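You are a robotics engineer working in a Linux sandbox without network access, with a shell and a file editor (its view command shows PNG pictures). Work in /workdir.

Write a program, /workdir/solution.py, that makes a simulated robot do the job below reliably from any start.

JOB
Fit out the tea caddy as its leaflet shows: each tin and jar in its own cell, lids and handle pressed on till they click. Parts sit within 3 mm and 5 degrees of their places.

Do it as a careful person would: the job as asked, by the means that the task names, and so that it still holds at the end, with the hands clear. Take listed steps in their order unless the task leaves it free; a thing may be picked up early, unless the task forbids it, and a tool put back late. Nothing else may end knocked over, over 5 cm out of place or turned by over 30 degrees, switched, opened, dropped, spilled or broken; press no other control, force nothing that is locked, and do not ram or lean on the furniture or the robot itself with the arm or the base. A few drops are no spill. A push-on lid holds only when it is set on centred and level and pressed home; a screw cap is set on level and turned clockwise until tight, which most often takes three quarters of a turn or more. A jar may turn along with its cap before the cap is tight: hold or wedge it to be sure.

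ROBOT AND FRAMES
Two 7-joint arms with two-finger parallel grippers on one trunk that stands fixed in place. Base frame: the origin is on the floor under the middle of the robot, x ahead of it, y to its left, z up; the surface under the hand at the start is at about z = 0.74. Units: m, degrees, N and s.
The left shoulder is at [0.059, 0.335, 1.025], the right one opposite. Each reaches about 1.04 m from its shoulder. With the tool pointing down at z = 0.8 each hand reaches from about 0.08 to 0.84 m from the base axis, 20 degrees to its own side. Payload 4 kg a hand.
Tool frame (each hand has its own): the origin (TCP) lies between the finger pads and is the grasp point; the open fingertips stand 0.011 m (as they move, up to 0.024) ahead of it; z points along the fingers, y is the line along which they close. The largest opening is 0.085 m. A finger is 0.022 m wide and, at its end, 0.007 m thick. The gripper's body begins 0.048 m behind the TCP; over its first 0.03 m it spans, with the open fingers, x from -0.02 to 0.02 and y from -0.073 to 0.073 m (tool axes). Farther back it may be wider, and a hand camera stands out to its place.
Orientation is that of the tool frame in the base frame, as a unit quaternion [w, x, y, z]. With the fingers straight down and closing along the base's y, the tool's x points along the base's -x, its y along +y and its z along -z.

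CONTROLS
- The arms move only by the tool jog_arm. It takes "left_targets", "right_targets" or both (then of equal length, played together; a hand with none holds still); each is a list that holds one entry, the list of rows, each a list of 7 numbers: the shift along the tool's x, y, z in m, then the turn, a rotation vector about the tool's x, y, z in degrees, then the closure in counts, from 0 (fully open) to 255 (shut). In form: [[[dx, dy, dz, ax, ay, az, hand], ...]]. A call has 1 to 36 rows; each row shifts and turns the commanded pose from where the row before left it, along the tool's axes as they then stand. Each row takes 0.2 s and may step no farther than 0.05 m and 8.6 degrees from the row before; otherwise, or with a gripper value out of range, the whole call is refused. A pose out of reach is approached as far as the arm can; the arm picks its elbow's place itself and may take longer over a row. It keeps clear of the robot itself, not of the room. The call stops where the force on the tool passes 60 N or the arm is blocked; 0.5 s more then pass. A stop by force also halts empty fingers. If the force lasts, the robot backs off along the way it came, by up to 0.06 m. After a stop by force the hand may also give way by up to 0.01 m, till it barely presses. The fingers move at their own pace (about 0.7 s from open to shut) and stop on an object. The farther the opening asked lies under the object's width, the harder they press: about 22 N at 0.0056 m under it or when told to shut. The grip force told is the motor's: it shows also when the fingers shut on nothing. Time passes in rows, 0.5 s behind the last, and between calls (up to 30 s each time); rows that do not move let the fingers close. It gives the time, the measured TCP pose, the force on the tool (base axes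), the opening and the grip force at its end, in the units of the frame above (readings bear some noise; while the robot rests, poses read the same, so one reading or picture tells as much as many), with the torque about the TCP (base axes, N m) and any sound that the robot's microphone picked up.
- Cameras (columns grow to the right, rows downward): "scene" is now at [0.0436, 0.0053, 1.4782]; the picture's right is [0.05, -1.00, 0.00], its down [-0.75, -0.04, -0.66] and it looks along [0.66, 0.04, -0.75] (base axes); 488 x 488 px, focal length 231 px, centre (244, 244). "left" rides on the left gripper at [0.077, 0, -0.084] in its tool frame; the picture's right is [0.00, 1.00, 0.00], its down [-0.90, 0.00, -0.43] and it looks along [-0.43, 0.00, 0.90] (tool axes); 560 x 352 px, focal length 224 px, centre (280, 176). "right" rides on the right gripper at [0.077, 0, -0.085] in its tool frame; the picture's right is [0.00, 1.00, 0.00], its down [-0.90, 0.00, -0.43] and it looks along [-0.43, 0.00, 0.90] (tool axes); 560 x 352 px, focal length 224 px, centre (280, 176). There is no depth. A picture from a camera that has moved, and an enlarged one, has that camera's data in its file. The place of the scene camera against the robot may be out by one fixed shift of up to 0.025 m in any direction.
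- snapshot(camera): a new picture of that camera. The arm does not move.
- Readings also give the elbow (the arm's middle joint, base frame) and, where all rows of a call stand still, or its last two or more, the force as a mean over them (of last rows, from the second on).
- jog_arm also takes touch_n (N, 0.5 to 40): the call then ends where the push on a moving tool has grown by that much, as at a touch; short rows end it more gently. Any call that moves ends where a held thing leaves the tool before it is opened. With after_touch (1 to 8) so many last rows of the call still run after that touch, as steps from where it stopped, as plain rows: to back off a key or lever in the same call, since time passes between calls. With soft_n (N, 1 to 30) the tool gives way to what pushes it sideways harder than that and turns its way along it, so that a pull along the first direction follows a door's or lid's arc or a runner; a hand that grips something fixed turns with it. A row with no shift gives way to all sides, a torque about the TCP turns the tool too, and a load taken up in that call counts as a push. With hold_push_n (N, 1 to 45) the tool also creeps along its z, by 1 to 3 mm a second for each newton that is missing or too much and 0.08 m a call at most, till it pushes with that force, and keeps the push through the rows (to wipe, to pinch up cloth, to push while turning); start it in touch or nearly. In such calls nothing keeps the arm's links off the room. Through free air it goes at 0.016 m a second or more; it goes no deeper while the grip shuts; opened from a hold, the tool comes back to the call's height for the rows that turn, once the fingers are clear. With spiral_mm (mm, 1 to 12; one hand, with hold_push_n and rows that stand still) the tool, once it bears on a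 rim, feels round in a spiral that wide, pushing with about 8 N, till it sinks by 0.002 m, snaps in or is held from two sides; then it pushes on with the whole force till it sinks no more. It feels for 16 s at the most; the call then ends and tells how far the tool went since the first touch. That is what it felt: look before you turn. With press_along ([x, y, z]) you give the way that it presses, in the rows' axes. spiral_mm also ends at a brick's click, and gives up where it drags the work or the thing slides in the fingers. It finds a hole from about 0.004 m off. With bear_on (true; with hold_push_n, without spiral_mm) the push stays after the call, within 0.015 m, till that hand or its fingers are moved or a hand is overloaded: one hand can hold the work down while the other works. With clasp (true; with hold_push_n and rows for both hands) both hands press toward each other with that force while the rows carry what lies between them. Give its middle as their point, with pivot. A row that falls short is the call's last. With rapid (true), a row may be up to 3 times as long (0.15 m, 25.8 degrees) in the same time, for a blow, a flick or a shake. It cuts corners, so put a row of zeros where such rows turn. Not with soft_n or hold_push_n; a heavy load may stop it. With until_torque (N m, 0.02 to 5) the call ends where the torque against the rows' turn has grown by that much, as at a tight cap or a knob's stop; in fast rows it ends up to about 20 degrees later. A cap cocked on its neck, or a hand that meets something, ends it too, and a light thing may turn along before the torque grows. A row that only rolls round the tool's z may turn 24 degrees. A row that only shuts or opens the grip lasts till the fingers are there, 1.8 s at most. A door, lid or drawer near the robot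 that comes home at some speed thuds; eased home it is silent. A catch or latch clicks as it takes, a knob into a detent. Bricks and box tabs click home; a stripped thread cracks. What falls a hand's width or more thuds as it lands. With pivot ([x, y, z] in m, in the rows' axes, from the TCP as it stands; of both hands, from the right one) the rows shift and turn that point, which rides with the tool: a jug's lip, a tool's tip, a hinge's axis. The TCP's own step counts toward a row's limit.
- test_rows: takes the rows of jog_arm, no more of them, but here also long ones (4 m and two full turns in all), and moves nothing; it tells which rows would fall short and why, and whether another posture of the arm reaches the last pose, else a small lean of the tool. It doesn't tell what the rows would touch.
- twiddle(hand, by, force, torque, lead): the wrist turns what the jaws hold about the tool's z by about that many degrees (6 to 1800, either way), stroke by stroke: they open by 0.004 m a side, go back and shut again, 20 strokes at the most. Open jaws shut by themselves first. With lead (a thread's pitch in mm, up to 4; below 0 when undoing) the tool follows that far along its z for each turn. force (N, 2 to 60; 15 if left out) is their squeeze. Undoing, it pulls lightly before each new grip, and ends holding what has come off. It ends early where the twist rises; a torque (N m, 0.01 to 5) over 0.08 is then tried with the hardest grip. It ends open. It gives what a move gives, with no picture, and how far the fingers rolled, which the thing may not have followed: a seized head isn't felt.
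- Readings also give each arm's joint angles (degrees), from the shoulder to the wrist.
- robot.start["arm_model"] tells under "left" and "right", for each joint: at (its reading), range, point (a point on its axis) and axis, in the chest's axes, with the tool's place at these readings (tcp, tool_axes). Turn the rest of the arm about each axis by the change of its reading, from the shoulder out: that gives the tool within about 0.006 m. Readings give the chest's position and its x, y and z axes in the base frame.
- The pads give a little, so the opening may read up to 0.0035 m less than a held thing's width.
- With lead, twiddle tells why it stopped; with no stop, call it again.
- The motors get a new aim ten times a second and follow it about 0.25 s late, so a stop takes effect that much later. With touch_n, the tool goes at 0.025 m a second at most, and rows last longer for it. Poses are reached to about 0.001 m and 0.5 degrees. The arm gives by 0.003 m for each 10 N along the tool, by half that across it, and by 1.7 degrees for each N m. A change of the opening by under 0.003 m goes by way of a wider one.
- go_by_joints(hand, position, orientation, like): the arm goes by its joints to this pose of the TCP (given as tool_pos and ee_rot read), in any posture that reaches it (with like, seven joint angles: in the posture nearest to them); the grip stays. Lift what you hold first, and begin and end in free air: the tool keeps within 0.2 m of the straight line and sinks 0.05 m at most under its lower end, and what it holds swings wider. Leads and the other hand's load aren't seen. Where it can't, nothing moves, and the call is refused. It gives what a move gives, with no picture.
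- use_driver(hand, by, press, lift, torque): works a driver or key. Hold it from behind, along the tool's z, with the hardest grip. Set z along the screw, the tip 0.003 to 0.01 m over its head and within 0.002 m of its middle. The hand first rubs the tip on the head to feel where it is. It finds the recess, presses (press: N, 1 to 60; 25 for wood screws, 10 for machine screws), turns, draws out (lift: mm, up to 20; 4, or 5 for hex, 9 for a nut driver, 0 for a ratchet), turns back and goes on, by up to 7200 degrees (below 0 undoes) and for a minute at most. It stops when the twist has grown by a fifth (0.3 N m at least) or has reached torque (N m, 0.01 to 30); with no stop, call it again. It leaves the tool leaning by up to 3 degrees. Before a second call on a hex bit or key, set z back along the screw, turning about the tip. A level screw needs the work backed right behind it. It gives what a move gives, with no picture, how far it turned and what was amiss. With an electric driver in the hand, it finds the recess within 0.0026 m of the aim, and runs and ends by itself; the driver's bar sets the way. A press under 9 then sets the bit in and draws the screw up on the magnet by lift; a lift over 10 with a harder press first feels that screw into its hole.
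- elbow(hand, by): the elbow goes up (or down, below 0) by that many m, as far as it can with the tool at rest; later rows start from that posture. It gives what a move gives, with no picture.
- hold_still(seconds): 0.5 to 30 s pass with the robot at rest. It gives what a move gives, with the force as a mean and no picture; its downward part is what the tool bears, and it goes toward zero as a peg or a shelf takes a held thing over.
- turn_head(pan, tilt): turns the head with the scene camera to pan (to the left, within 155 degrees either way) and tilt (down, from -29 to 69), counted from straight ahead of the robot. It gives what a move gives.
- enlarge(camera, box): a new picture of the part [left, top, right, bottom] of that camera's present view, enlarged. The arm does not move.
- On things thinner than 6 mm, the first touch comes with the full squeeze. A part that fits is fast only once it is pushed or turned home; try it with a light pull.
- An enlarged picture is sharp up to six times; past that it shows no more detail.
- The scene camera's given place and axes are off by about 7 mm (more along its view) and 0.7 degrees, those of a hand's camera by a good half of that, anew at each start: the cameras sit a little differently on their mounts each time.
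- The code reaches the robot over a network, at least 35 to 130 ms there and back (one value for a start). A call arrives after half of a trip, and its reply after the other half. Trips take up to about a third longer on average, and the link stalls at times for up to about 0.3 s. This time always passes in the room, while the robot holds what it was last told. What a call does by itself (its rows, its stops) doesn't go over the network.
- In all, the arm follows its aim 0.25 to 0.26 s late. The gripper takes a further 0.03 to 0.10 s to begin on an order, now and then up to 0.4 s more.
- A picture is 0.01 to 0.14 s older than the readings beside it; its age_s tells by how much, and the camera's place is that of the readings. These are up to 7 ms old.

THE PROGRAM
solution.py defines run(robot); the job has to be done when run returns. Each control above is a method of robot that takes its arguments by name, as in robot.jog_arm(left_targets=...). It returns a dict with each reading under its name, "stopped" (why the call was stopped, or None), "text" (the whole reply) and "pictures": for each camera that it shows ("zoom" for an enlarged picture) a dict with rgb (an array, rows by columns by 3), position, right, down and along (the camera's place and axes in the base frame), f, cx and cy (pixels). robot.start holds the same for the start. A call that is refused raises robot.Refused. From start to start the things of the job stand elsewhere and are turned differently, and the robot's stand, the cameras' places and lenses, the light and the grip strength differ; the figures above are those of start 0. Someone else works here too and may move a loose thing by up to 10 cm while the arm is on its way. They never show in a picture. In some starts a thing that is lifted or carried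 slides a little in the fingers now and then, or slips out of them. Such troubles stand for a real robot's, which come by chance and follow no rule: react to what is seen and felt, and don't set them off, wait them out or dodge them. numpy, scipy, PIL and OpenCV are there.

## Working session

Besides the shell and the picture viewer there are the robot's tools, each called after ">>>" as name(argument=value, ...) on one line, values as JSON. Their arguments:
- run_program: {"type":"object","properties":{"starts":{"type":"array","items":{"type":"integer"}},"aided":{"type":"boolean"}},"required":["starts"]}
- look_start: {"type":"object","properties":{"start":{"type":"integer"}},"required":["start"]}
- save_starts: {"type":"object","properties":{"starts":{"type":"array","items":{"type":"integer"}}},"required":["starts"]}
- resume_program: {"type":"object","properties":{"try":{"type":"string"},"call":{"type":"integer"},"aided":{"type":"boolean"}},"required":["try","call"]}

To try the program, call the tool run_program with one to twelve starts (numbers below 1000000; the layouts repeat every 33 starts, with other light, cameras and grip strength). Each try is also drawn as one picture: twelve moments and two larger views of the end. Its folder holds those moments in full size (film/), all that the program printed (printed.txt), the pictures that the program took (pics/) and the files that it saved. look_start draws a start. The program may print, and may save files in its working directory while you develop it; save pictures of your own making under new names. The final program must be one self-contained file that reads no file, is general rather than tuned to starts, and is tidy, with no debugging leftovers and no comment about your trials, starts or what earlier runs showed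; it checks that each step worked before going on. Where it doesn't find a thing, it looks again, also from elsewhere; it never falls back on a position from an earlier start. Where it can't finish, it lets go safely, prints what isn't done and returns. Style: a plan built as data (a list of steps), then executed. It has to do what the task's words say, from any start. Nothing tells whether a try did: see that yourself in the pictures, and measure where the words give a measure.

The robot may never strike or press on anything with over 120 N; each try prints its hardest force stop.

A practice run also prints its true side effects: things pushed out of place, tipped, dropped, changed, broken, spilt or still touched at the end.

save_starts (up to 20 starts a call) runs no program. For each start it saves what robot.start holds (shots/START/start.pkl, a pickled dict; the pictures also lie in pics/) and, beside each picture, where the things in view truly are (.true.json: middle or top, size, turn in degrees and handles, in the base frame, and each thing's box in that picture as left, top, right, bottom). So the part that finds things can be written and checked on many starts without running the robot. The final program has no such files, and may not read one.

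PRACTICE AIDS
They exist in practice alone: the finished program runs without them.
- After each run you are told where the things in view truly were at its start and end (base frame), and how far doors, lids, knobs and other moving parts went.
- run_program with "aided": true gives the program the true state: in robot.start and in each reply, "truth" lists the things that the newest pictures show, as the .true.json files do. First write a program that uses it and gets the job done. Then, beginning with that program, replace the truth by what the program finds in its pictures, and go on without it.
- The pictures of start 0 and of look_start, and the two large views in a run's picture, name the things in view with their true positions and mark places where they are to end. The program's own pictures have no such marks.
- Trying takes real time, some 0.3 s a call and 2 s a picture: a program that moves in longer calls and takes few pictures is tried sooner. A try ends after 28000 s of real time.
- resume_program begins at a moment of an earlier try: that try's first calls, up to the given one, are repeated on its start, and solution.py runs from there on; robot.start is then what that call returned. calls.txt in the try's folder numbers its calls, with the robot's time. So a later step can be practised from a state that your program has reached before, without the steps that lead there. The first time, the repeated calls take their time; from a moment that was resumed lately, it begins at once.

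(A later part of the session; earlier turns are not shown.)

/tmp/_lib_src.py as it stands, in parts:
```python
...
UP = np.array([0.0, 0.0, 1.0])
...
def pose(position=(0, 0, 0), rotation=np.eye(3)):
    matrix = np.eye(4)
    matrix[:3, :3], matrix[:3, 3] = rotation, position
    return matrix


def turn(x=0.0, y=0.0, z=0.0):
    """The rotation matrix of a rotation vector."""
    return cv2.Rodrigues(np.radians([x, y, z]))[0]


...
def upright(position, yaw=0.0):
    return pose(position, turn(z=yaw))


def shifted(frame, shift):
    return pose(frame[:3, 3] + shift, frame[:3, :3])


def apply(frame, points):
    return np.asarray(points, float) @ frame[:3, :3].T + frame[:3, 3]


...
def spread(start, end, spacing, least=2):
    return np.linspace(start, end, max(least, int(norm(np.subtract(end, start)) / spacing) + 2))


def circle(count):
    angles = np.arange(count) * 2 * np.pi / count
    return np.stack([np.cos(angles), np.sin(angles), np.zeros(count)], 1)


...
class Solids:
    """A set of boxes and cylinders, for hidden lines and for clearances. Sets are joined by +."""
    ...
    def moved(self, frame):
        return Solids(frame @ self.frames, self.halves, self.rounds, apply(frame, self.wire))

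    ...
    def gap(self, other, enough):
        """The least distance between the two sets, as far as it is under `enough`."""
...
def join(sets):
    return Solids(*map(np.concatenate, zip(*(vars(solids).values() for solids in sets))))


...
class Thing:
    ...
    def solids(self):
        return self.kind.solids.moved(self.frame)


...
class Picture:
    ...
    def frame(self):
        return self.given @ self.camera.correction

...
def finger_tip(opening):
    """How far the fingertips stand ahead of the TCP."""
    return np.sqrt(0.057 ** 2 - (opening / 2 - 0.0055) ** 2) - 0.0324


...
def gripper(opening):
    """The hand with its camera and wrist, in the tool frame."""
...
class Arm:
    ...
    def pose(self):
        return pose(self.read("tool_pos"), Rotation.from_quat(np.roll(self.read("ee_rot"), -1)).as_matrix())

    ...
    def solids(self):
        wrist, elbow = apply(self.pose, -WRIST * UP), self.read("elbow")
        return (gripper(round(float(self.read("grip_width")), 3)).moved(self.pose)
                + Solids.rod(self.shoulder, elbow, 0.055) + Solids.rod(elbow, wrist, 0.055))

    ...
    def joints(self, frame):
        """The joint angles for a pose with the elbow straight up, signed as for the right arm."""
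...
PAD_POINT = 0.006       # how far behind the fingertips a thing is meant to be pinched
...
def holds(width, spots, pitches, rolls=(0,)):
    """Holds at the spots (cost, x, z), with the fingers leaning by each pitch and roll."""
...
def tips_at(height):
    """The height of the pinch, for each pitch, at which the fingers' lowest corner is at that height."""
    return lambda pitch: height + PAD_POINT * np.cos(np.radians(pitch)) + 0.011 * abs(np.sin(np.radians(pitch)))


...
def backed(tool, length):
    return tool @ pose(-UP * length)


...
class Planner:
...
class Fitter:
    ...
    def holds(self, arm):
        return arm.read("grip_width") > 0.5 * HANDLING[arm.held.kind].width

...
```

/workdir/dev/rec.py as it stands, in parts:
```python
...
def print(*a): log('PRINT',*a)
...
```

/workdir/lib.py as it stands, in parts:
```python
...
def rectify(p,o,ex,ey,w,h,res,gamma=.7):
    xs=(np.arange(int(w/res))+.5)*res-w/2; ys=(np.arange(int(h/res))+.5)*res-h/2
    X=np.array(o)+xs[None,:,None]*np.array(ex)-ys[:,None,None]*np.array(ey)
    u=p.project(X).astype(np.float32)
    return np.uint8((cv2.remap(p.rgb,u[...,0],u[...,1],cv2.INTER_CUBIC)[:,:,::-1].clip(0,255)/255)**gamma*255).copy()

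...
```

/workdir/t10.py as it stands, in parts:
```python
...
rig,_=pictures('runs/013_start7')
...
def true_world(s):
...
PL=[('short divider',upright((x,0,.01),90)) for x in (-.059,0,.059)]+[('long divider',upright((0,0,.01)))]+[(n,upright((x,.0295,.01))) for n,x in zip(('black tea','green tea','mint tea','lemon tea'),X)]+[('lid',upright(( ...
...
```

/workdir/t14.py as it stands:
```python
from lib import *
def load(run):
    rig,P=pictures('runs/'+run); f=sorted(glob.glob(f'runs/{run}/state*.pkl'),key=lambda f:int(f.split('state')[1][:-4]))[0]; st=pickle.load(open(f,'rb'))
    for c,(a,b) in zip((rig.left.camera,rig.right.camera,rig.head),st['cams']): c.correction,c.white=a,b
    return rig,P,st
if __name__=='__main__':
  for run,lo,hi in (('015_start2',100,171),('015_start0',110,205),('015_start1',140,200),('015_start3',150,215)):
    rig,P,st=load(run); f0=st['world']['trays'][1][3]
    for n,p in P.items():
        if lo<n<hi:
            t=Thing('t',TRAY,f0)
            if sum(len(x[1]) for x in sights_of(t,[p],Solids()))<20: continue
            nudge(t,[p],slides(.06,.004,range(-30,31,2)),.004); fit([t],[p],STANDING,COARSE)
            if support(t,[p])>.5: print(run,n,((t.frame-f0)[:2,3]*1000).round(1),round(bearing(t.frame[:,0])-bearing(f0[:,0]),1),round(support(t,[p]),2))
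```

```bash
cd /workdir; cat > t12.py <<'E'
from t10 import *
for s in (3,1,26,9):
    w=true_world(s); pl=Planner(w)
    for n,p in PL[:3]:
        t=[t for t in w.loose if t.name==n][0]; w.loose.remove(t); t.frame=w.caddy.frame@p; w.seated.append(t)
    t=[t for t in w.loose if t.name=='long divider'][0]; room=w.solids(t); L=rig.left
    print('layout',s,t.frame[:3,3])
    for x in (-.112,-.107,-.1):
        row=[]
        for pitch in (30,36,42,48,56,62):
            hold=holds(.0045,[(0,x,tips_at(.021))],(pitch,))[0][1]
            tool=max((t.frame@upright((0,0,0),y)@inv(hold) for y in(0,180)),key=lambda T:T[1,2])
            g=[min(gripper(o).moved(f).gap(room,.02) for f in fs) for o,fs in ((.014,[backed(tool,l) for l in(0,.02,.04)]),(.0045,[shifted(tool,UP*h) for h in (.012,.024,.04)]))]
            j=L.joints(tool)
            row.append(f'p{pitch}:{g[0]*1000:.0f}/{g[1]*1000:.0f} e{j[3]:.0f} r{j[4]:.0f} b{j[5]:.0f} t{j[6]:.0f}')
        print(x,' | '.join(row))
E
python t12.py
```

```text
layout 3 [0.699 0.41  0.746]
-0.112 p30:-7/-7 e49 r-29 b77 t117 | p36:-6/-6 e45 r-34 b81 t120 | p42:-4/-3 e41 r-39 b86 t122 | p48:-4/-1 e36 r-43 b91 t123 | p56:0/2 e28 r-49 b98 t122 | p62:0/5 e20 r-54 b103 t120
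-0.107 p30:-7/-7 e49 r-29 b76 t117 | p36:-7/-7 e46 r-34 b81 t120 | p42:-7/-6 e42 r-39 b85 t122 | p48:-5/-4 e37 r-43 b90 t123 | p56:-4/-1 e30 r-49 b97 t123 | p62:-1/1 e22 r-54 b102 t121
-0.1 p30:-7/-7 e50 r-30 b76 t117 | p36:-7/-7 e47 r-34 b80 t120 | p42:-7/-7 e43 r-39 b84 t122 | p48:-6/-7 e39 r-43 b89 t123 | p56:-5/-5 e32 r-49 b96 t123 | p62:-5/-3 e25 r-54 b101 t122
layout 1 [0.699 0.36  0.746]
-0.112 p30:-7/-7 e42 r-28 b82 t119 | p36:-6/-6 e37 r-33 b87 t120 | p42:-4/-3 e31 r-37 b93 t121 | p48:-4/-1 e23 r-42 b99 t120 | p56:0/2 e0 r-51 b111 t112 | p62:0/5 e0 r-56 b113 t112
-0.107 p30:-7/-7 e42 r-28 b81 t119 | p36:-7/-7 e38 r-33 b87 t120 | p42:-7/-6 e32 r-37 b92 t121 | p48:-5/-4 e25 r-42 b98 t120 | p56:-4/-1 e7 r-50 b108 t115 | p62:-1/1 e0 r-56 b112 t112
-0.1 p30:-7/-7 e44 r-28 b81 t118 | p36:-7/-7 e39 r-33 b86 t120 | p42:-7/-7 e34 r-37 b91 t121 | p48:-6/-7 e27 r-42 b97 t121 | p56:-5/-5 e13 r-49 b105 t117 | p62:-5/-3 e0 r-56 b112 t112
layout 26 [0.699 0.51  0.746]
-0.112 p30:-7/-7 e57 r-32 b69 t113 | p36:-6/-6 e55 r-37 b72 t117 | p42:-4/-3 e53 r-42 b76 t121 | p48:-4/-1 e51 r-47 b80 t124 | p56:0/2 e47 r-52 b85 t126 | p62:0/5 e43 r-56 b90 t127
-0.107 p30:-7/-7 e57 r-32 b69 t113 | p36:-7/-7 e56 r-37 b72 t117 | p42:-7/-6 e54 r-42 b75 t121 | p48:-5/-4 e51 r-47 b79 t124 | p56:-4/-1 e48 r-52 b85 t126 | p62:-1/1 e44 r-57 b89 t128
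-0.1 p30:-7/-7 e57 r-32 b68 t112 | p36:-7/-7 e56 r-38 b71 t117 | p42:-7/-7 e54 r-43 b75 t121 | p48:-6/-7 e52 r-47 b79 t124 | p56:-5/-5 e48 r-53 b84 t126 | p62:-5/-3 e45 r-57 b89 t128
layout 9 [0.749 0.41  0.746]
-0.112 p30:-7/-7 e24 r-29 b89 t109 | p36:-6/-6 e17 r-34 b94 t110 | p42:-4/-3 e0 r-40 b103 t106 | p48:-4/-1 e0 r-45 b105 t107 | p56:0/2 e0 r-52 b107 t108 | p62:-10/5 e0 r-57 b109 t109
-0.107 p30:-7/-7 e25 r-29 b88 t109 | p36:-7/-7 e19 r-34 b93 t110 | p42:-7/-6 e6 r-40 b100 t108 | p48:-5/-4 e0 r-45 b105 t107 | p56:-4/-1 e0 r-52 b107 t108 | p62:-8/1 e0 r-57 b108 t109
-0.1 p30:-7/-7 e27 r-29 b87 t109 | p36:-7/-7 e21 r-34 b92 t110 | p42:-7/-7 e11 r-40 b98 t109 | p48:-6/-7 e0 r-46 b104 t106 | p56:-5/-5 e0 r-52 b106 t108 | p62:-5/-3 e0 r-58 b108 t108
```

```bash
cd /workdir; cat > t12.py <<'E'
from t10 import *
w=true_world(3); pl=Planner(w)
for n,p in PL[:3]:
    t=[t for t in w.loose if t.name==n][0]; w.loose.remove(t); t.frame=w.caddy.frame@p; w.seated.append(t)
t=[t for t in w.loose if t.name=='long divider'][0]; L=rig.left
h=[t for t in w.loose if t.name=='handle'][0].solids
h=Solids(h.frames,h.halves,h.rounds,np.vstack([h.wire]+[apply(f,np.vstack([circle(8)*hh[0]+UP*z for z in spread(-hh[2],hh[2],.002)])) for f,hh in zip(h.frames,h.halves)]))
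pinch=pose(UP*(finger_tip(.0045)-PAD_POINT))
for roll in (0,4,6):
  print('roll',roll)
  for x in (.03,0,-.015,-.03,-.045,-.06,-.075):
    row=[]
    for pitch in (36,42,48,52,56,60,64,68):
        hold=holds(.0045,[(0,x,tips_at(.021))],(pitch,))[0][1]
        level=max((t.frame@upright((0,0,0),y)@inv(hold) for y in(0,180)),key=lambda T:T[1,2])@pinch
        tool=pose(level[:3,3],turn(y=-roll)@level[:3,:3])@inv(pinch)
        g=[min(gripper(o).moved(f).gap(h,.02) for f in fs) for o,fs in ((.014,[backed(tool,l) for l in(0,.01,.02,.03)]),(.014,[shifted(tool,UP*z) for z in (0,.01,.02)]),(.0045,[shifted(tool,UP*z) for z in (.01,.02)]))]
        row.append('p%d:%3.0f/%3.0f/%3.0f'%(pitch,*np.multiply(g,1000)))
    print('%6.3f'%x,' '.join(row))
E
python t12.py
```

```text
roll 0
 0.030 p36:-11/-11/-11 p42:-11/-11/-11 p48: -9/-11/-11 p52: -7/-10/-10 p56: -9/ -9/ -9 p60: -9/ -9/ -8 p64: -9/ -9/ -8 p68: -8/ -8/ -8
 0.000 p36: -9/-10/-10 p42: -6/ -6/ -6 p48: -5/ -5/ -5 p52: -5/ -5/ -5 p56: -5/ -5/ -5 p60: -5/ -4/ -4 p64: -5/ -1/ -1 p68: -5/ -2/ -1
-0.015 p36: -7/ -7/ -7 p42: -6/ -5/ -5 p48: -5/ -5/ -5 p52: -5/ -5/ -5 p56: -5/ -5/ -5 p60: -6/ -4/ -4 p64: -7/ -3/ -3 p68: -7/ -4/ -4
-0.030 p36: -7/ -7/ -7 p42: -7/ -5/ -5 p48: -7/ -5/ -5 p52: -7/ -5/ -5 p56: -7/ -5/ -5 p60: -7/ -5/ -5 p64: -7/ -5/ -5 p68: -7/ -5/ -5
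-0.045 p36: -7/ -7/ -7 p42: -7/ -5/ -5 p48: -7/ -5/ -5 p52: -7/ -5/ -5 p56: -7/ -7/ -6 p60: -7/ -7/ -7 p64: -7/ -7/ -7 p68: -7/ -7/ -7
-0.060 p36: -7/ -7/ -7 p42: -7/ -7/ -7 p48: -7/ -7/ -7 p52: -7/ -7/ -7 p56: -7/ -7/ -7 p60: -7/ -5/ -6 p64: -7/ -3/ -4 p68: -7/ -1/ -3
-0.075 p36: -7/ -7/ -7 p42: -7/ -7/ -7 p48: -7/ -4/ -5 p52: -7/ -5/ -6 p56: -7/ -6/ -7 p60: -7/ -7/ -7 p64: -7/ -7/ -7 p68: -7/ -7/ -7
roll 4
 0.030 p36: -8/ -7/ -7 p42: -7/ -7/ -7 p48: -4/ -6/ -6 p52: -3/ -6/ -6 p56: -2/ -6/ -6 p60: -3/ -4/ -4 p64: -4/ -4/ -4 p68: -4/ -4/ -4
 0.000 p36: -7/ -7/ -6 p42: -5/ -4/ -4 p48: -0/ -1/ -1 p52: -0/  1/  1 p56: -1/  1/  1 p60: -2/  1/  1 p64: -3/  1/  1 p68: -3/  0/  3
-0.015 p36: -7/ -7/ -7 p42: -5/ -4/ -4 p48: -0/ -1/ -1 p52: -1/  1/  1 p56: -2/ -1/ -1 p60: -4/ -3/ -3 p64: -6/ -3/ -2 p68: -7/ -3/ -3
-0.030 p36: -7/ -7/ -7 p42: -5/ -4/ -4 p48: -5/ -1/ -1 p52: -7/ -2/ -2 p56: -7/ -2/ -2 p60: -7/ -3/ -3 p64: -7/ -3/ -3 p68: -7/ -4/ -4
-0.045 p36: -7/ -7/ -7 p42: -7/ -4/ -4 p48: -7/ -2/ -2 p52: -7/ -3/ -3 p56: -7/ -5/ -4 p60: -7/ -7/ -6 p64: -7/ -7/ -7 p68: -7/ -7/ -7
-0.060 p36: -7/ -7/ -7 p42: -7/ -7/ -7 p48: -7/ -7/ -7 p52: -7/ -7/ -7 p56: -7/ -7/ -7 p60: -7/ -7/ -7 p64: -7/ -5/ -6 p68: -7/ -3/ -4
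-0.075 p36: -7/ -7/ -7 p42: -7/ -7/ -7 p48: -7/ -6/ -6 p52: -7/ -7/ -7 p56: -7/ -7/ -7 p60: -7/ -7/ -7 p64: -7/ -7/ -7 p68: -7/ -7/ -7
roll 6
 0.030 p36: -9/ -8/ -7 p42: -7/ -7/ -9 p48: -1/ -7/ -6 p52: -0/ -3/ -3 p56:  1/ -3/ -3 p60:  0/ -2/ -2 p64: -1/ -1/ -1 p68: -2/ -2/ -2
 0.000 p36: -7/ -7/ -7 p42: -5/ -4/ -4 p48: -0/ -1/ -1 p52:  2/  3/  3 p56:  1/  3/  3 p60: -0/  3/  3 p64: -2/  3/  3 p68: -3/  3/  4
-0.015 p36: -7/ -7/ -6 p42: -5/ -4/ -3 p48: -0/ -1/ -0 p52:  1/  3/  3 p56: -0/  0/  0 p60: -3/ -1/ -1 p64: -6/ -2/ -1 p68: -7/ -2/ -2
-0.030 p36: -7/ -7/ -6 p42: -5/ -4/ -3 p48: -4/ -1/ -0 p52: -6/ -1/ -1 p56: -7/ -1/ -1 p60: -7/ -2/ -2 p64: -7/ -3/ -3 p68: -7/ -4/ -3
-0.045 p36: -7/ -7/ -6 p42: -7/ -4/ -4 p48: -7/ -1/ -1 p52: -7/ -2/ -1 p56: -7/ -4/ -3 p60: -7/ -6/ -6 p64: -7/ -7/ -7 p68: -7/ -7/ -7
-0.060 p36: -7/ -7/ -6 p42: -7/ -7/ -6 p48: -7/ -7/ -7 p52: -7/ -7/ -7 p56: -7/ -7/ -7 p60: -7/ -7/ -7 p64: -7/ -6/ -7 p68: -7/ -4/ -5
-0.075 p36: -7/ -7/ -7 p42: -7/ -7/ -7 p48: -7/ -7/ -7 p52: -7/ -7/ -7 p56: -7/ -7/ -7 p60: -7/ -7/ -7 p64: -7/ -7/ -7 p68: -7/ -7/ -7
```

```bash
cd /workdir; python - <<'E'
from t14 import *
rig,P,st=load('015_start0'); rack=st['world']['rack']
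ims=[]
for n in (157,166,168):
    p=P[n]; print(n,apply(inv(rack),p.eye))
    im=rectify(p,apply(rack,(0,.041,.017)),rack[:3,0],rack[:3,1],.28,.04,.00025,1.0); ims.append(im)
    g=im.mean(2)[:,400:700].mean(1); mid=(g[60:100].min()+np.median(g[50:62]))/2; print('dark width mm',(g[55:105]<mid).sum()*.25)
cv2.imwrite('v/a.png',np.vstack(ims))
E
grep -n -i -E "long|roll" runs/010_start0/solution.py | head -20; grep -n "" runs/010_start0/log.txt | sed -n 1,30p | cut -c1-150
```

```text
157 [-0.0405  0.1068  0.2042]
dark width mm 5.75
166 [-0.1104  0.1014  0.2566]
dark width mm 5.75
168 [-0.1076  0.1001  0.1861]
dark width mm 5.75
67:def tool_axes(heading, pitch=0.0, roll=0.0):
69:    return turn(z=heading) @ FINGERS_DOWN @ turn(x=roll) @ turn(y=pitch)
83:        self.roll_sign = -np.sign(np.dot(model["axis"][6], model["tool_axes"][2]))
102:        guess=self.roll_sign*self.read('joint angles')[6]+bearing(start[:3,3]-self.shoulder)
140:        r=L.jog([[*(Rm.T@(b-a)),0,0,0,255] for a,b in zip(pts,pts[1:])],hold_push_n=2,press_along=[float(x) for x in Rm.T@-UP]); L.aim=L.pose; L.rep(T,'wiggled')
162:    L.move(G,0.005,touch_n=4); L.grip(255); L.pic(tag='long'); R.zoom([0.7,0.45,0.86],0.12)
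1:r  [ 0.3248 -0.0922  1.0556] e [ 0.3 -1.   0.2] [-0.1 -0.1 -0.3] F [0.1, -0.5, 0.2] w 0.0852  
2:l  [0.605 0.35  0.909] e [-0.9 -0.4 -0.2] [-0.1  0.1  0.2] F [-0.9, 0.1, 0.4] w 0.0289  
3:l  [0.605 0.35  0.819] e [-1.6 -0.4  2.2] [-0.1  0.   0.1] F [0.1, -0.1, 0.2] w 0.0289  
4:l  [0.605 0.35  0.789] e [-2.  -0.3 -0.2] [-0.1  0.1  0.1] F [-0.8, -0.7, 0.5] w 0.0289  
5:l grip [0.605 0.35  0.789] e [-1.9  0.6  0.7] [-0.1  0.   0. ] F [0.0, -0.5, -0.2] w 0.0051  
6:l  [0.605 0.35  0.859] e [-1.2 -0.1  0.5] [0.  0.1 0.1] F [0.1, -0.1, 0.0] w 0.0051  
7:l  [0.4095 0.1041 0.8637] e [ 1.6  1.7 -1.7] [ 0.2 -0.3  0.2] F [-0.9, 0.5, -0.9] w 0.0051  
8:l  [0.4095 0.1041 0.8297] e [ 0.5  1.3 -1.3] [ 0.  -0.2  0.2] F [-0.4, -0.9, -0.2] w 0.0051  
9:l  [0.4095 0.1041 0.8187] e [-0.3  0.1  5.9] [ 0.2 -0.1  0.2] F [-0.4, 0.3, -1.2] w 0.0051 : the force on the tool changed by as much 
10:l wiggled [0.4095 0.1041 0.7937] e [-0.5  0.1 25.8] [ 0.2 -0.1  0.1] F [0.6, 2.8, 1.1] w 0.0052  
11:l  [0.409  0.1042 0.7907] e [ 0.9 -0.2  3.1] [-0.2 -0.  -0. ] F [-0.6, 0.6, 0.6] w 0.0049 : the force on the tool changed by as much 
12:l grip [0.409  0.1042 0.7938] e [ 0.9 -1.2 -0.1] [-0.2 -0.  -0. ] F [-0.4, 0.2, 0.2] w 0.0283  
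13:l  [0.4095 0.1041 0.8937] e [ 0.5 -0.3  0.9] [-0.2 -0.   0. ] F [-0.3, 0.2, -0.2] w 0.0283  
14:l  [0.605 0.41  0.909] e [ 1.6 -1.7 -0.5] [-0.5  0.3  0.2] F [-0.4, 0.6, -0.2] w 0.0283  
15:l  [0.605 0.41  0.819] e [ 1.2 -0.8 -1.1] [-0.5  0.2  0.1] F [-0.4, -0.2, -0.1] w 0.0283  
16:l  [0.605 0.41  0.789] e [ 0.6 -0.6 -1.5] [-0.5  0.2  0.1] F [0.6, 0.2, -0.3] w 0.0283  
17:l grip [0.605 0.41  0.789] e [ 1.2 -0.1 -1.2] [-0.3  0.1  0.1] F [0.2, 0.8, 0.1] w 0.0049  
18:l  [0.605 0.41  0.859] e [ 0.5 -1.4 -1.5] [-0.3  0.2  0.1] F [0.6, -0.4, 0.2] w 0.0 : the held thing left the tool; the comman 
19:l  [0.4682 0.1111 0.8618] e [137.7 296.1  -4.4] [-0.2  0.5 80.1] F [1.0, -2.0, -0.1] w 0.0 : the held thing left the tool; the comman 
20:l  [0.4682 0.1111 0.8278] e [0.7 0.7 1. ] [0.3 0.  0.4] F [0.3, -0.8, 0.3] w 0.0  
21:l  [0.4682 0.1111 0.8168] e [ 0.4  0.9 -1.2] [ 0.3  0.  -0.1] F [-1.3, 0.5, 0.4] w 0.0  
22:l  [0.4682 0.1111 0.7888] e [ 0.1  1.  -1.6] [ 0.3  0.  -0.1] F [0.6, -0.2, 0.6] w 0.0  
23:l grip [0.4682 0.1111 0.7888] e [ 0.1  0.9 -1.4] [ 0.3  0.  -0.1] F [-0.7, 0.0, 0.8] w 0.0281  
24:l  [0.4682 0.1111 0.8918] e [ 0.   2.1 -0. ] [ 0.2 -0.1 -0.1] F [0.0, 0.2, 0.0] w 0.0281  
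25:l  [0.605 0.47  0.909] e [1.1 0.7 2.9] [ 0.2 -0.2  0.1] F [-0.5, -0.3, 0.3] w 0.0281  
26:l  [0.605 0.47  0.819] e [ 0.7 -2.7  3.1] [ 0.2 -0.1  0. ] F [1.1, 0.5, 0.3] w 0.0281  
27:l  [0.605 0.47  0.789] e [-1.7 -1.1  3.1] [ 0.2 -0.1  0. ] F [0.7, 0.6, -0.1] w 0.0281  
28:l grip [0.605 0.47  0.789] e [-1.9 -0.7  2.9] [ 0.3 -0.1  0. ] F [0.3, 1.1, -0.3] w 0.0049  
29:l  [0.605 0.47  0.859] e [-1.   1.5  0.3] [ 0.2 -0.1  0. ] F [-0.1, -0.2, 0.4] w 0.0049  
30:l  [0.5258 0.124  0.8659] e [-0.   0.4  0.9] [ 0.3 -0.2  0.2] F [-0.6, 0.6, -0.6] w 0.0049  
```

View /workdir/v/a.png

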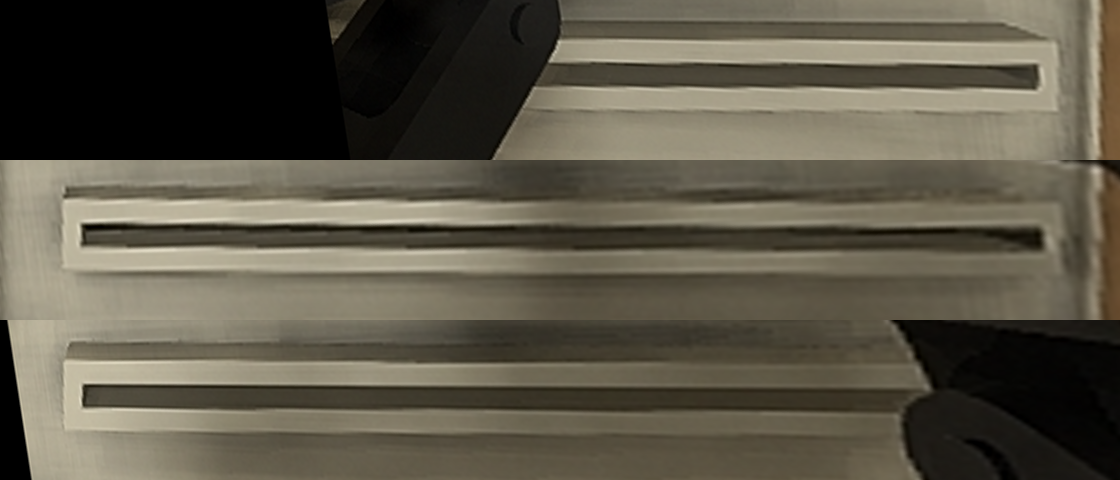

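```bash
cd /workdir && ls && wc -l src/*.py dev/*.py && cat src/00_head.py src/10_geometry.py src/20_things.py
```

```text
dev
exp
ft.py
holds.py
lib.py
log.txt
mk.sh
mont.py
pics
runs
shots
show.py
sl.sh
solution.py
src
start0
t1.py
t10.py
t11.py
t12.py
t13.py
t14.py
t2.py
t3.py
t4.py
t5.py
t6.py
t7.py
t8.py
t9.py
tab.py
tr.py
v
    9 src/00_head.py
  169 src/10_geometry.py
  141 src/20_things.py
  292 src/30_vision.py
  206 src/40_robot.py
  273 src/50_world.py
  156 src/60_grasps.py
  204 src/70_steps.py
   74 dev/rec.py
   36 dev/x1.py
   19 dev/x2.py
 1579 total
import itertools
from dataclasses import dataclass, replace
from functools import lru_cache

import cv2
import numpy as np
from numpy.linalg import inv, norm
from scipy.optimize import linear_sum_assignment
from scipy.spatial.transform import Rotation

# ---------------------------------------------------------------- geometry
# Poses are 4 x 4 matrices in the base frame, lengths are in m and angles in degrees.

UP = np.array([0.0, 0.0, 1.0])
FINGERS_DOWN = np.diag([1.0, -1.0, -1.0])


def pose(position=(0, 0, 0), rotation=np.eye(3)):
    matrix = np.eye(4)
    matrix[:3, :3], matrix[:3, 3] = rotation, position
    return matrix


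def turn(x=0.0, y=0.0, z=0.0):
    """The rotation matrix of a rotation vector."""
    return cv2.Rodrigues(np.radians([x, y, z]))[0]


def turn_vector(rotation):
    return Rotation.from_matrix(rotation[:3, :3]).as_rotvec(degrees=True)


def upright(position, yaw=0.0):
    return pose(position, turn(z=yaw))


def shifted(frame, shift):
    return pose(frame[:3, 3] + shift, frame[:3, :3])


def apply(frame, points):
    return np.asarray(points, float) @ frame[:3, :3].T + frame[:3, 3]


def unit(vectors):
    return vectors / np.maximum(norm(vectors, axis=-1, keepdims=True), 1e-12)


def wrap(angle):
    return (angle + 180.0) % 360.0 - 180.0


def bearing(vector):
    return np.degrees(np.arctan2(vector[1], vector[0]))


def swing(start, end):
    """The rotation vector of the shortest turn from one direction to another."""
    axis = np.cross(start, end)
    return unit(axis) * np.degrees(np.arctan2(norm(axis), np.dot(start, end)))


def lean(frame):
    """How far the frame's z axis is from the vertical."""
    return norm(swing(UP, frame[:3, 2]))


def tool_axes(heading, pitch=0.0, roll=0.0):
    """Fingers down with the camera's side toward `heading`; a pitch swings the tips to that side."""
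    return turn(z=heading) @ FINGERS_DOWN @ turn(x=roll) @ turn(y=pitch)


def heading_and_swing(frame):
    tilt = swing(-UP, frame[:3, 2])
    return bearing(turn(*tilt).T @ frame[:3, 0]), tilt


def axes_along(direction):
    return turn(*swing(UP, unit(direction))) if unit(direction)[2] > -0.999 else FINGERS_DOWN


def spread(start, end, spacing, least=2):
    return np.linspace(start, end, max(least, int(norm(np.subtract(end, start)) / spacing) + 2))


def circle(count):
    angles = np.arange(count) * 2 * np.pi / count
    return np.stack([np.cos(angles), np.sin(angles), np.zeros(count)], 1)


def box_edges(low, high):
    corners = [np.where(pick, high, low) for pick in itertools.product((0, 1), repeat=3)]
    return [(a, b) for a, b in itertools.combinations(corners, 2) if np.count_nonzero(a != b) == 1]


def rectangle(half_x, half_y, z):
    corners = [np.array([x * half_x, y * half_y, z]) for x, y in ((1, 1), (-1, 1), (-1, -1), (1, -1))]
    return list(zip(corners, corners[1:] + corners[:1]))


class Solids:
    """A set of boxes and cylinders, for hidden lines and for clearances. Sets are joined by +."""

    def __init__(self, frames=(), halves=(), rounds=(), wire=()):
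        self.frames = np.reshape(frames, (-1, 4, 4))
        self.halves = np.reshape(halves, (-1, 3))
        self.rounds = np.array(rounds, bool)
        self.wire = np.reshape(wire, (-1, 3))

    @staticmethod
    def box(corner, opposite):
        low, high = np.minimum(corner, opposite), np.maximum(corner, opposite)
        wire = np.vstack([spread(a, b, 0.008) for a, b in box_edges(low, high)])
        return Solids(pose((low + high) / 2), (high - low) / 2, [False], wire)

    @staticmethod
    def rod(start, end, radius):
        start, end = np.array(start, float), np.array(end, float)
        frame, half = pose((start + end) / 2, axes_along(end - start)), norm(end - start) / 2
        ring = circle(max(6, int(radius * 700))) * radius
        wire = np.vstack([ring + UP * z for z in spread(-half, half, max(0.008, radius))])
        return Solids(frame, (radius, radius, half), [True], apply(frame, wire))

    def __add__(self, other):
        return join([self, other])

    def moved(self, frame):
        return Solids(frame @ self.frames, self.halves, self.rounds, apply(frame, self.wire))

    def only(self, keep):
        return Solids(self.frames[keep], self.halves[keep], self.rounds[keep])

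    def bounds(self):
        extent = np.einsum("nij,nj->ni", np.abs(self.frames[:, :3, :3]), self.halves)
        return self.frames[:, :3, 3] - extent, self.frames[:, :3, 3] + extent

    def local(self, points):
        return (np.asarray(points)[None] - self.frames[:, None, :3, 3]) @ self.frames[:, :3, :3]

    def distances(self, points):
        """The signed distance of each point from each solid."""
        local = self.local(points)
        out = np.abs(local) - self.halves[:, None]
        out[self.rounds, :, 0] = norm(local[self.rounds, :, :2], axis=2) - self.halves[self.rounds, :1]
        out[self.rounds, :, 1] = -1.0
        return norm(np.maximum(out, 0), axis=2) + np.minimum(out.max(2), 0)

    def gap(self, other, enough):
        """The least distance between the two sets, as far as it is under `enough`."""
        (low, high), (other_low, other_high) = self.bounds(), other.bounds()
        near = np.all((low[:, None] < other_high + enough) & (high[:, None] > other_low - enough), 2)
        least = enough
        for solids, wire in ((self.only(near.any(1)), other.wire), (other.only(near.any(0)), self.wire)):
            if len(solids.frames):
                low, high = solids.bounds()
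                close = wire[np.all((wire > low.min(0) - enough) & (wire < high.max(0) + enough), 1)]
                least = min(least, solids.distances(close).min(initial=enough))
        return least

    def hide(self, eye, points, grow=0.0):
        """Which of the points are out of the eye's sight."""
        origin = self.local([eye])
        ray = self.local(points) - origin
        ray[np.abs(ray) < 1e-9] = 1e-9
        halves = np.maximum(self.halves + grow, 1e-5)[:, None]
        middle, span = -origin / ray, halves / np.abs(ray)
        enter, leave = middle - span, middle + span
        square = (ray[..., :2] ** 2).sum(2)
        middle = -(ray * origin)[..., :2].sum(2) / square
        inside = middle ** 2 - ((origin[..., :2] ** 2).sum(2) - halves[..., 0] ** 2) / square
        span = np.sign(inside) * np.sqrt(np.abs(inside))
        enter[self.rounds, :, 0], leave[self.rounds, :, 0] = (middle - span)[self.rounds], (middle + span)[self.rounds]
        enter, leave = enter.max(2), leave.min(2)
        return ((enter < leave) & (enter < 1) & (leave > 0)).any(0)


def join(sets):
    return Solids(*map(np.concatenate, zip(*(vars(solids).values() for solids in sets))))


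# ---------------------------------------------------------------- the things

TABLE = 0.740
TRAY_FLOOR, TRAY_HALF = 0.005, (0.123, 0.146)
CADDY_FLOOR, CADDY_RIM = 0.010, 0.0418
CELL_PITCH, SOCKET_X = 0.059, 0.131
HANDLE_BAR, HANDLE_PIN = 0.135, 0.019


class Kind:
    """A shape, in a frame whose origin is the middle of its foot.

    Its edges are straight lines (start, end), level rings (centre, radius) and the outlines of
    barrels (start, end, radius). Its colour shows in the bands (height, radius).
    """

    def __init__(self, solids, lines=(), rings=(), barrels=(), bands=()):
        self.solids, self.bands = solids, bands
        self.barrels = [(np.array(start), np.array(end), radius) for start, end, radius in barrels]
        self.height = solids.wire[:, 2].max()
        self.fixed = [self.line(a, b) for a, b in lines]
        for centre, radius in rings:
            spokes = circle(max(12, int(radius * 2000)))
            self.fixed.append(np.hstack([centre + spokes * radius, np.cross(UP, spokes)]))

    @staticmethod
    def line(start, end):
        along = np.subtract(end, start)
        ends = spread(start, end, np.clip(norm(along) / 8, 0.003, 0.007))
        return np.hstack([(ends[1:] + ends[:-1]) / 2, np.tile(unit(along), (len(ends) - 1, 1))])

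    def edges(self, eye):
        """Points on the edges as they are for that eye, and the edges' directions there."""
        parts = list(self.fixed)
        for start, end, radius in self.barrels:
            aside = np.cross(unit(end - start), eye - start)
            if norm(aside) > 2 * radius:
                near = radius / norm(aside)
                toward = np.cross(unit(aside), unit(end - start))
                for side in (-1, 1):
                    out = radius * (near * toward + side * np.sqrt(1 - near ** 2) * unit(aside))
                    parts.append(self.line(start + out, end + out))
        return np.hsplit(np.vstack(parts), 2)


@dataclass(eq=False)
class Thing:
    name: str
    kind: Kind
    frame: np.ndarray

    @property
    def middle(self):
        return apply(self.frame, UP * self.kind.height / 2)

    @property
    def solids(self):
        return self.kind.solids.moved(self.frame)


def turned_kind(sections, rings, plain):
    """A round thing, from its sections (foot, top, radius), its rings (height, radius) and its plain heights."""
    barrels = [(UP * foot, UP * top, radius) for foot, top, radius in sections]
    bands = [(z, radius) for z in plain for foot, top, radius in sections if foot < z < top]
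    return Kind(join(Solids.rod(*barrel) for barrel in barrels), (), [(UP * z, r) for z, r in rings], barrels, bands)


def walls(outer, inner, rim):
    ends = [Solids.box((side * inner[0], -outer[1], 0), (side * outer[0], outer[1], rim)) for side in (-1, 1)]
    return join(ends + [Solids.box((-outer[0], side * inner[1], 0), (outer[0], side * outer[1], rim)) for side in (-1, 1)])


def caddy_kind():
    outer, inner, slot = (0.124, 0.06525), (0.1155, 0.0565), (0.0031, 0.0042)
    lines = rectangle(*outer, CADDY_RIM) + rectangle(*outer, 0.0025) + rectangle(*inner, CADDY_RIM)
    lines += [(a * [1, 1, 0], a) for a, _ in rectangle(*outer, CADDY_RIM)]
    for x, side, y in itertools.product((-CELL_PITCH, 0, CELL_PITCH), (-1, 1), (-1, 1)):
        lines.append([(x + side * slot[0], y * (inner[1] + depth), CADDY_RIM) for depth in (0, slot[1])])
    sockets = [((x, 0, 0.014), (x, 0, CADDY_RIM), 0.008) for x in (-SOCKET_X, SOCKET_X)]
    rings = [(top, radius) for _, top, _ in sockets for radius in (0.008, 0.0042)]
    return Kind(walls(outer, inner, CADDY_RIM) + join(Solids.rod(*s) for s in sockets), lines, rings)


def divider_kind(length, notches, open_side):
    low, high = np.array([-length / 2, -0.0024, 0.0002]), np.array([length / 2, 0.0024, 0.0398])
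    lines = box_edges(low, high)
    for x, side, y in itertools.product(notches, (-0.003, 0.003), (low[1], high[1])):
        lines.append([(x + side, y, z) for z in (0.02, open_side)])
    return Kind(Solids.box(low, high), lines)


def handle_kind():
    bend = 0.025
    arc = [(SOCKET_X - bend + bend * np.sin(a), 0, HANDLE_BAR - bend + bend * np.cos(a))
           for a in np.linspace(0, np.pi / 2, 5)]
    way = [(0.05, 0, HANDLE_BAR), *arc, (SOCKET_X, 0, HANDLE_PIN + 0.004), (SOCKET_X, 0, HANDLE_PIN), (SOCKET_X, 0, 0)]
    radii = [0.004] * 6 + [0.0067, 0.0038]
    barrels = [((-0.042, 0, HANDLE_BAR), (0.042, 0, HANDLE_BAR), 0.0102)]
    for side in (-1, 1):
        points = np.multiply(way, (side, 1, 1))
        barrels += [*zip(points, points[1:], radii), ((side * 0.042, 0, HANDLE_BAR), points[0], 0.009)]
    rings = [((x, 0, HANDLE_PIN + 0.002), 0.0067) for x in (-SOCKET_X, SOCKET_X)]
    return Kind(join(Solids.rod(*barrel) for barrel in barrels), rings=rings, barrels=barrels)


def tray_kind():
    return Kind(walls(TRAY_HALF, np.subtract(TRAY_HALF, 0.007), 0.011), rectangle(*TRAY_HALF, 0.011))


def leaflet_kind():
    """A board that leans back on its stand, with its printed plan; the origin lies under its upper edge."""
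    face = pose((-0.0715, 0, 0.133), turn(y=-61.7))
    lines = rectangle(0.1505, 0.21, 0) + [np.add(side, (-0.1052, -0.1, 0)) for side in rectangle(0.0348, 0.0654, 0)]
    board = Solids.box((-0.15, -0.21, 0), (0.15, 0.21, -0.004)).moved(face)
    return Kind(board + Solids.box((-0.14, -0.21, 0), (0.07, 0.21, 0.002)), [apply(face, line) for line in lines])


CADDY, HANDLE, TRAY, LEAFLET = caddy_kind(), handle_kind(), tray_kind(), leaflet_kind()
SHORT_DIVIDER = divider_kind(0.120, [0], 0.04)
LONG_DIVIDER = divider_kind(0.238, [-CELL_PITCH, 0, CELL_PITCH], 0)
TIN = turned_kind([(0, 0.0713, 0.0243), (0.0713, 0.083, 0.0226)], [(0.0015, 0.0243), (0.0723, 0.0226), (0.083, 0.0207)],
                  (0.01, 0.016, 0.022, 0.028, 0.034, 0.047, 0.053, 0.059))
JAR = turned_kind([(0, 0.054, 0.0243), (0.054, 0.0715, 0.0211)],
                  [(0.0014, 0.0243), (0.0572, 0.0211), (0.0713, 0.0208), (0.0718, 0.0136)],
                  (0.01, 0.015, 0.02, 0.058, 0.062, 0.066))
LID = turned_kind([(0, 0.0152, 0.0251)], [(0, 0.0251), (0.0152, 0.0246)], (0.005, 0.008, 0.011, 0.014))

# The rack holds the handle and, in slots before it, the dividers. It is given in the standing handle's frame.
RACK_TOP = 0.018
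RACK = (Solids.box((-0.128, 0.027, 0), (0.128, 0.055, RACK_TOP)) + Solids.box((-0.082, 0.07, 0), (0.082, 0.2, RACK_TOP))
        + join(Solids.rod((x, 0, 0), (x, 0, 0.02), 0.01) for x in (-SOCKET_X, SOCKET_X)))
RACK_PLACES = [("handle", HANDLE, pose()), ("long divider", LONG_DIVIDER, upright((0, 0.041, 0.001)))] + [
    ("short divider", SHORT_DIVIDER, upright((x, 0.135, 0.001), 90)) for x in (-0.06, 0, 0.06)]

# The colours of the round things, as shares of the trays' white.
COLOURS = {"black tea": (TIN, (0.59, 0.2, 0.15)), "green tea": (TIN, (0.23, 0.36, 0.2)),
           "mint tea": (TIN, (0.22, 0.49, 0.51)), "lemon tea": (TIN, (0.69, 0.54, 0.14)),
           "coffee": (JAR, (0.32, 0.24, 0.18)), "cocoa": (JAR, (0.37, 0.25, 0.43)),
           "sugar": (JAR, (0.79, 0.78, 0.8)), "honey": (JAR, (0.76, 0.47, 0.18)), "lid": (LID, (0.54, 0.37, 0.12))}
```

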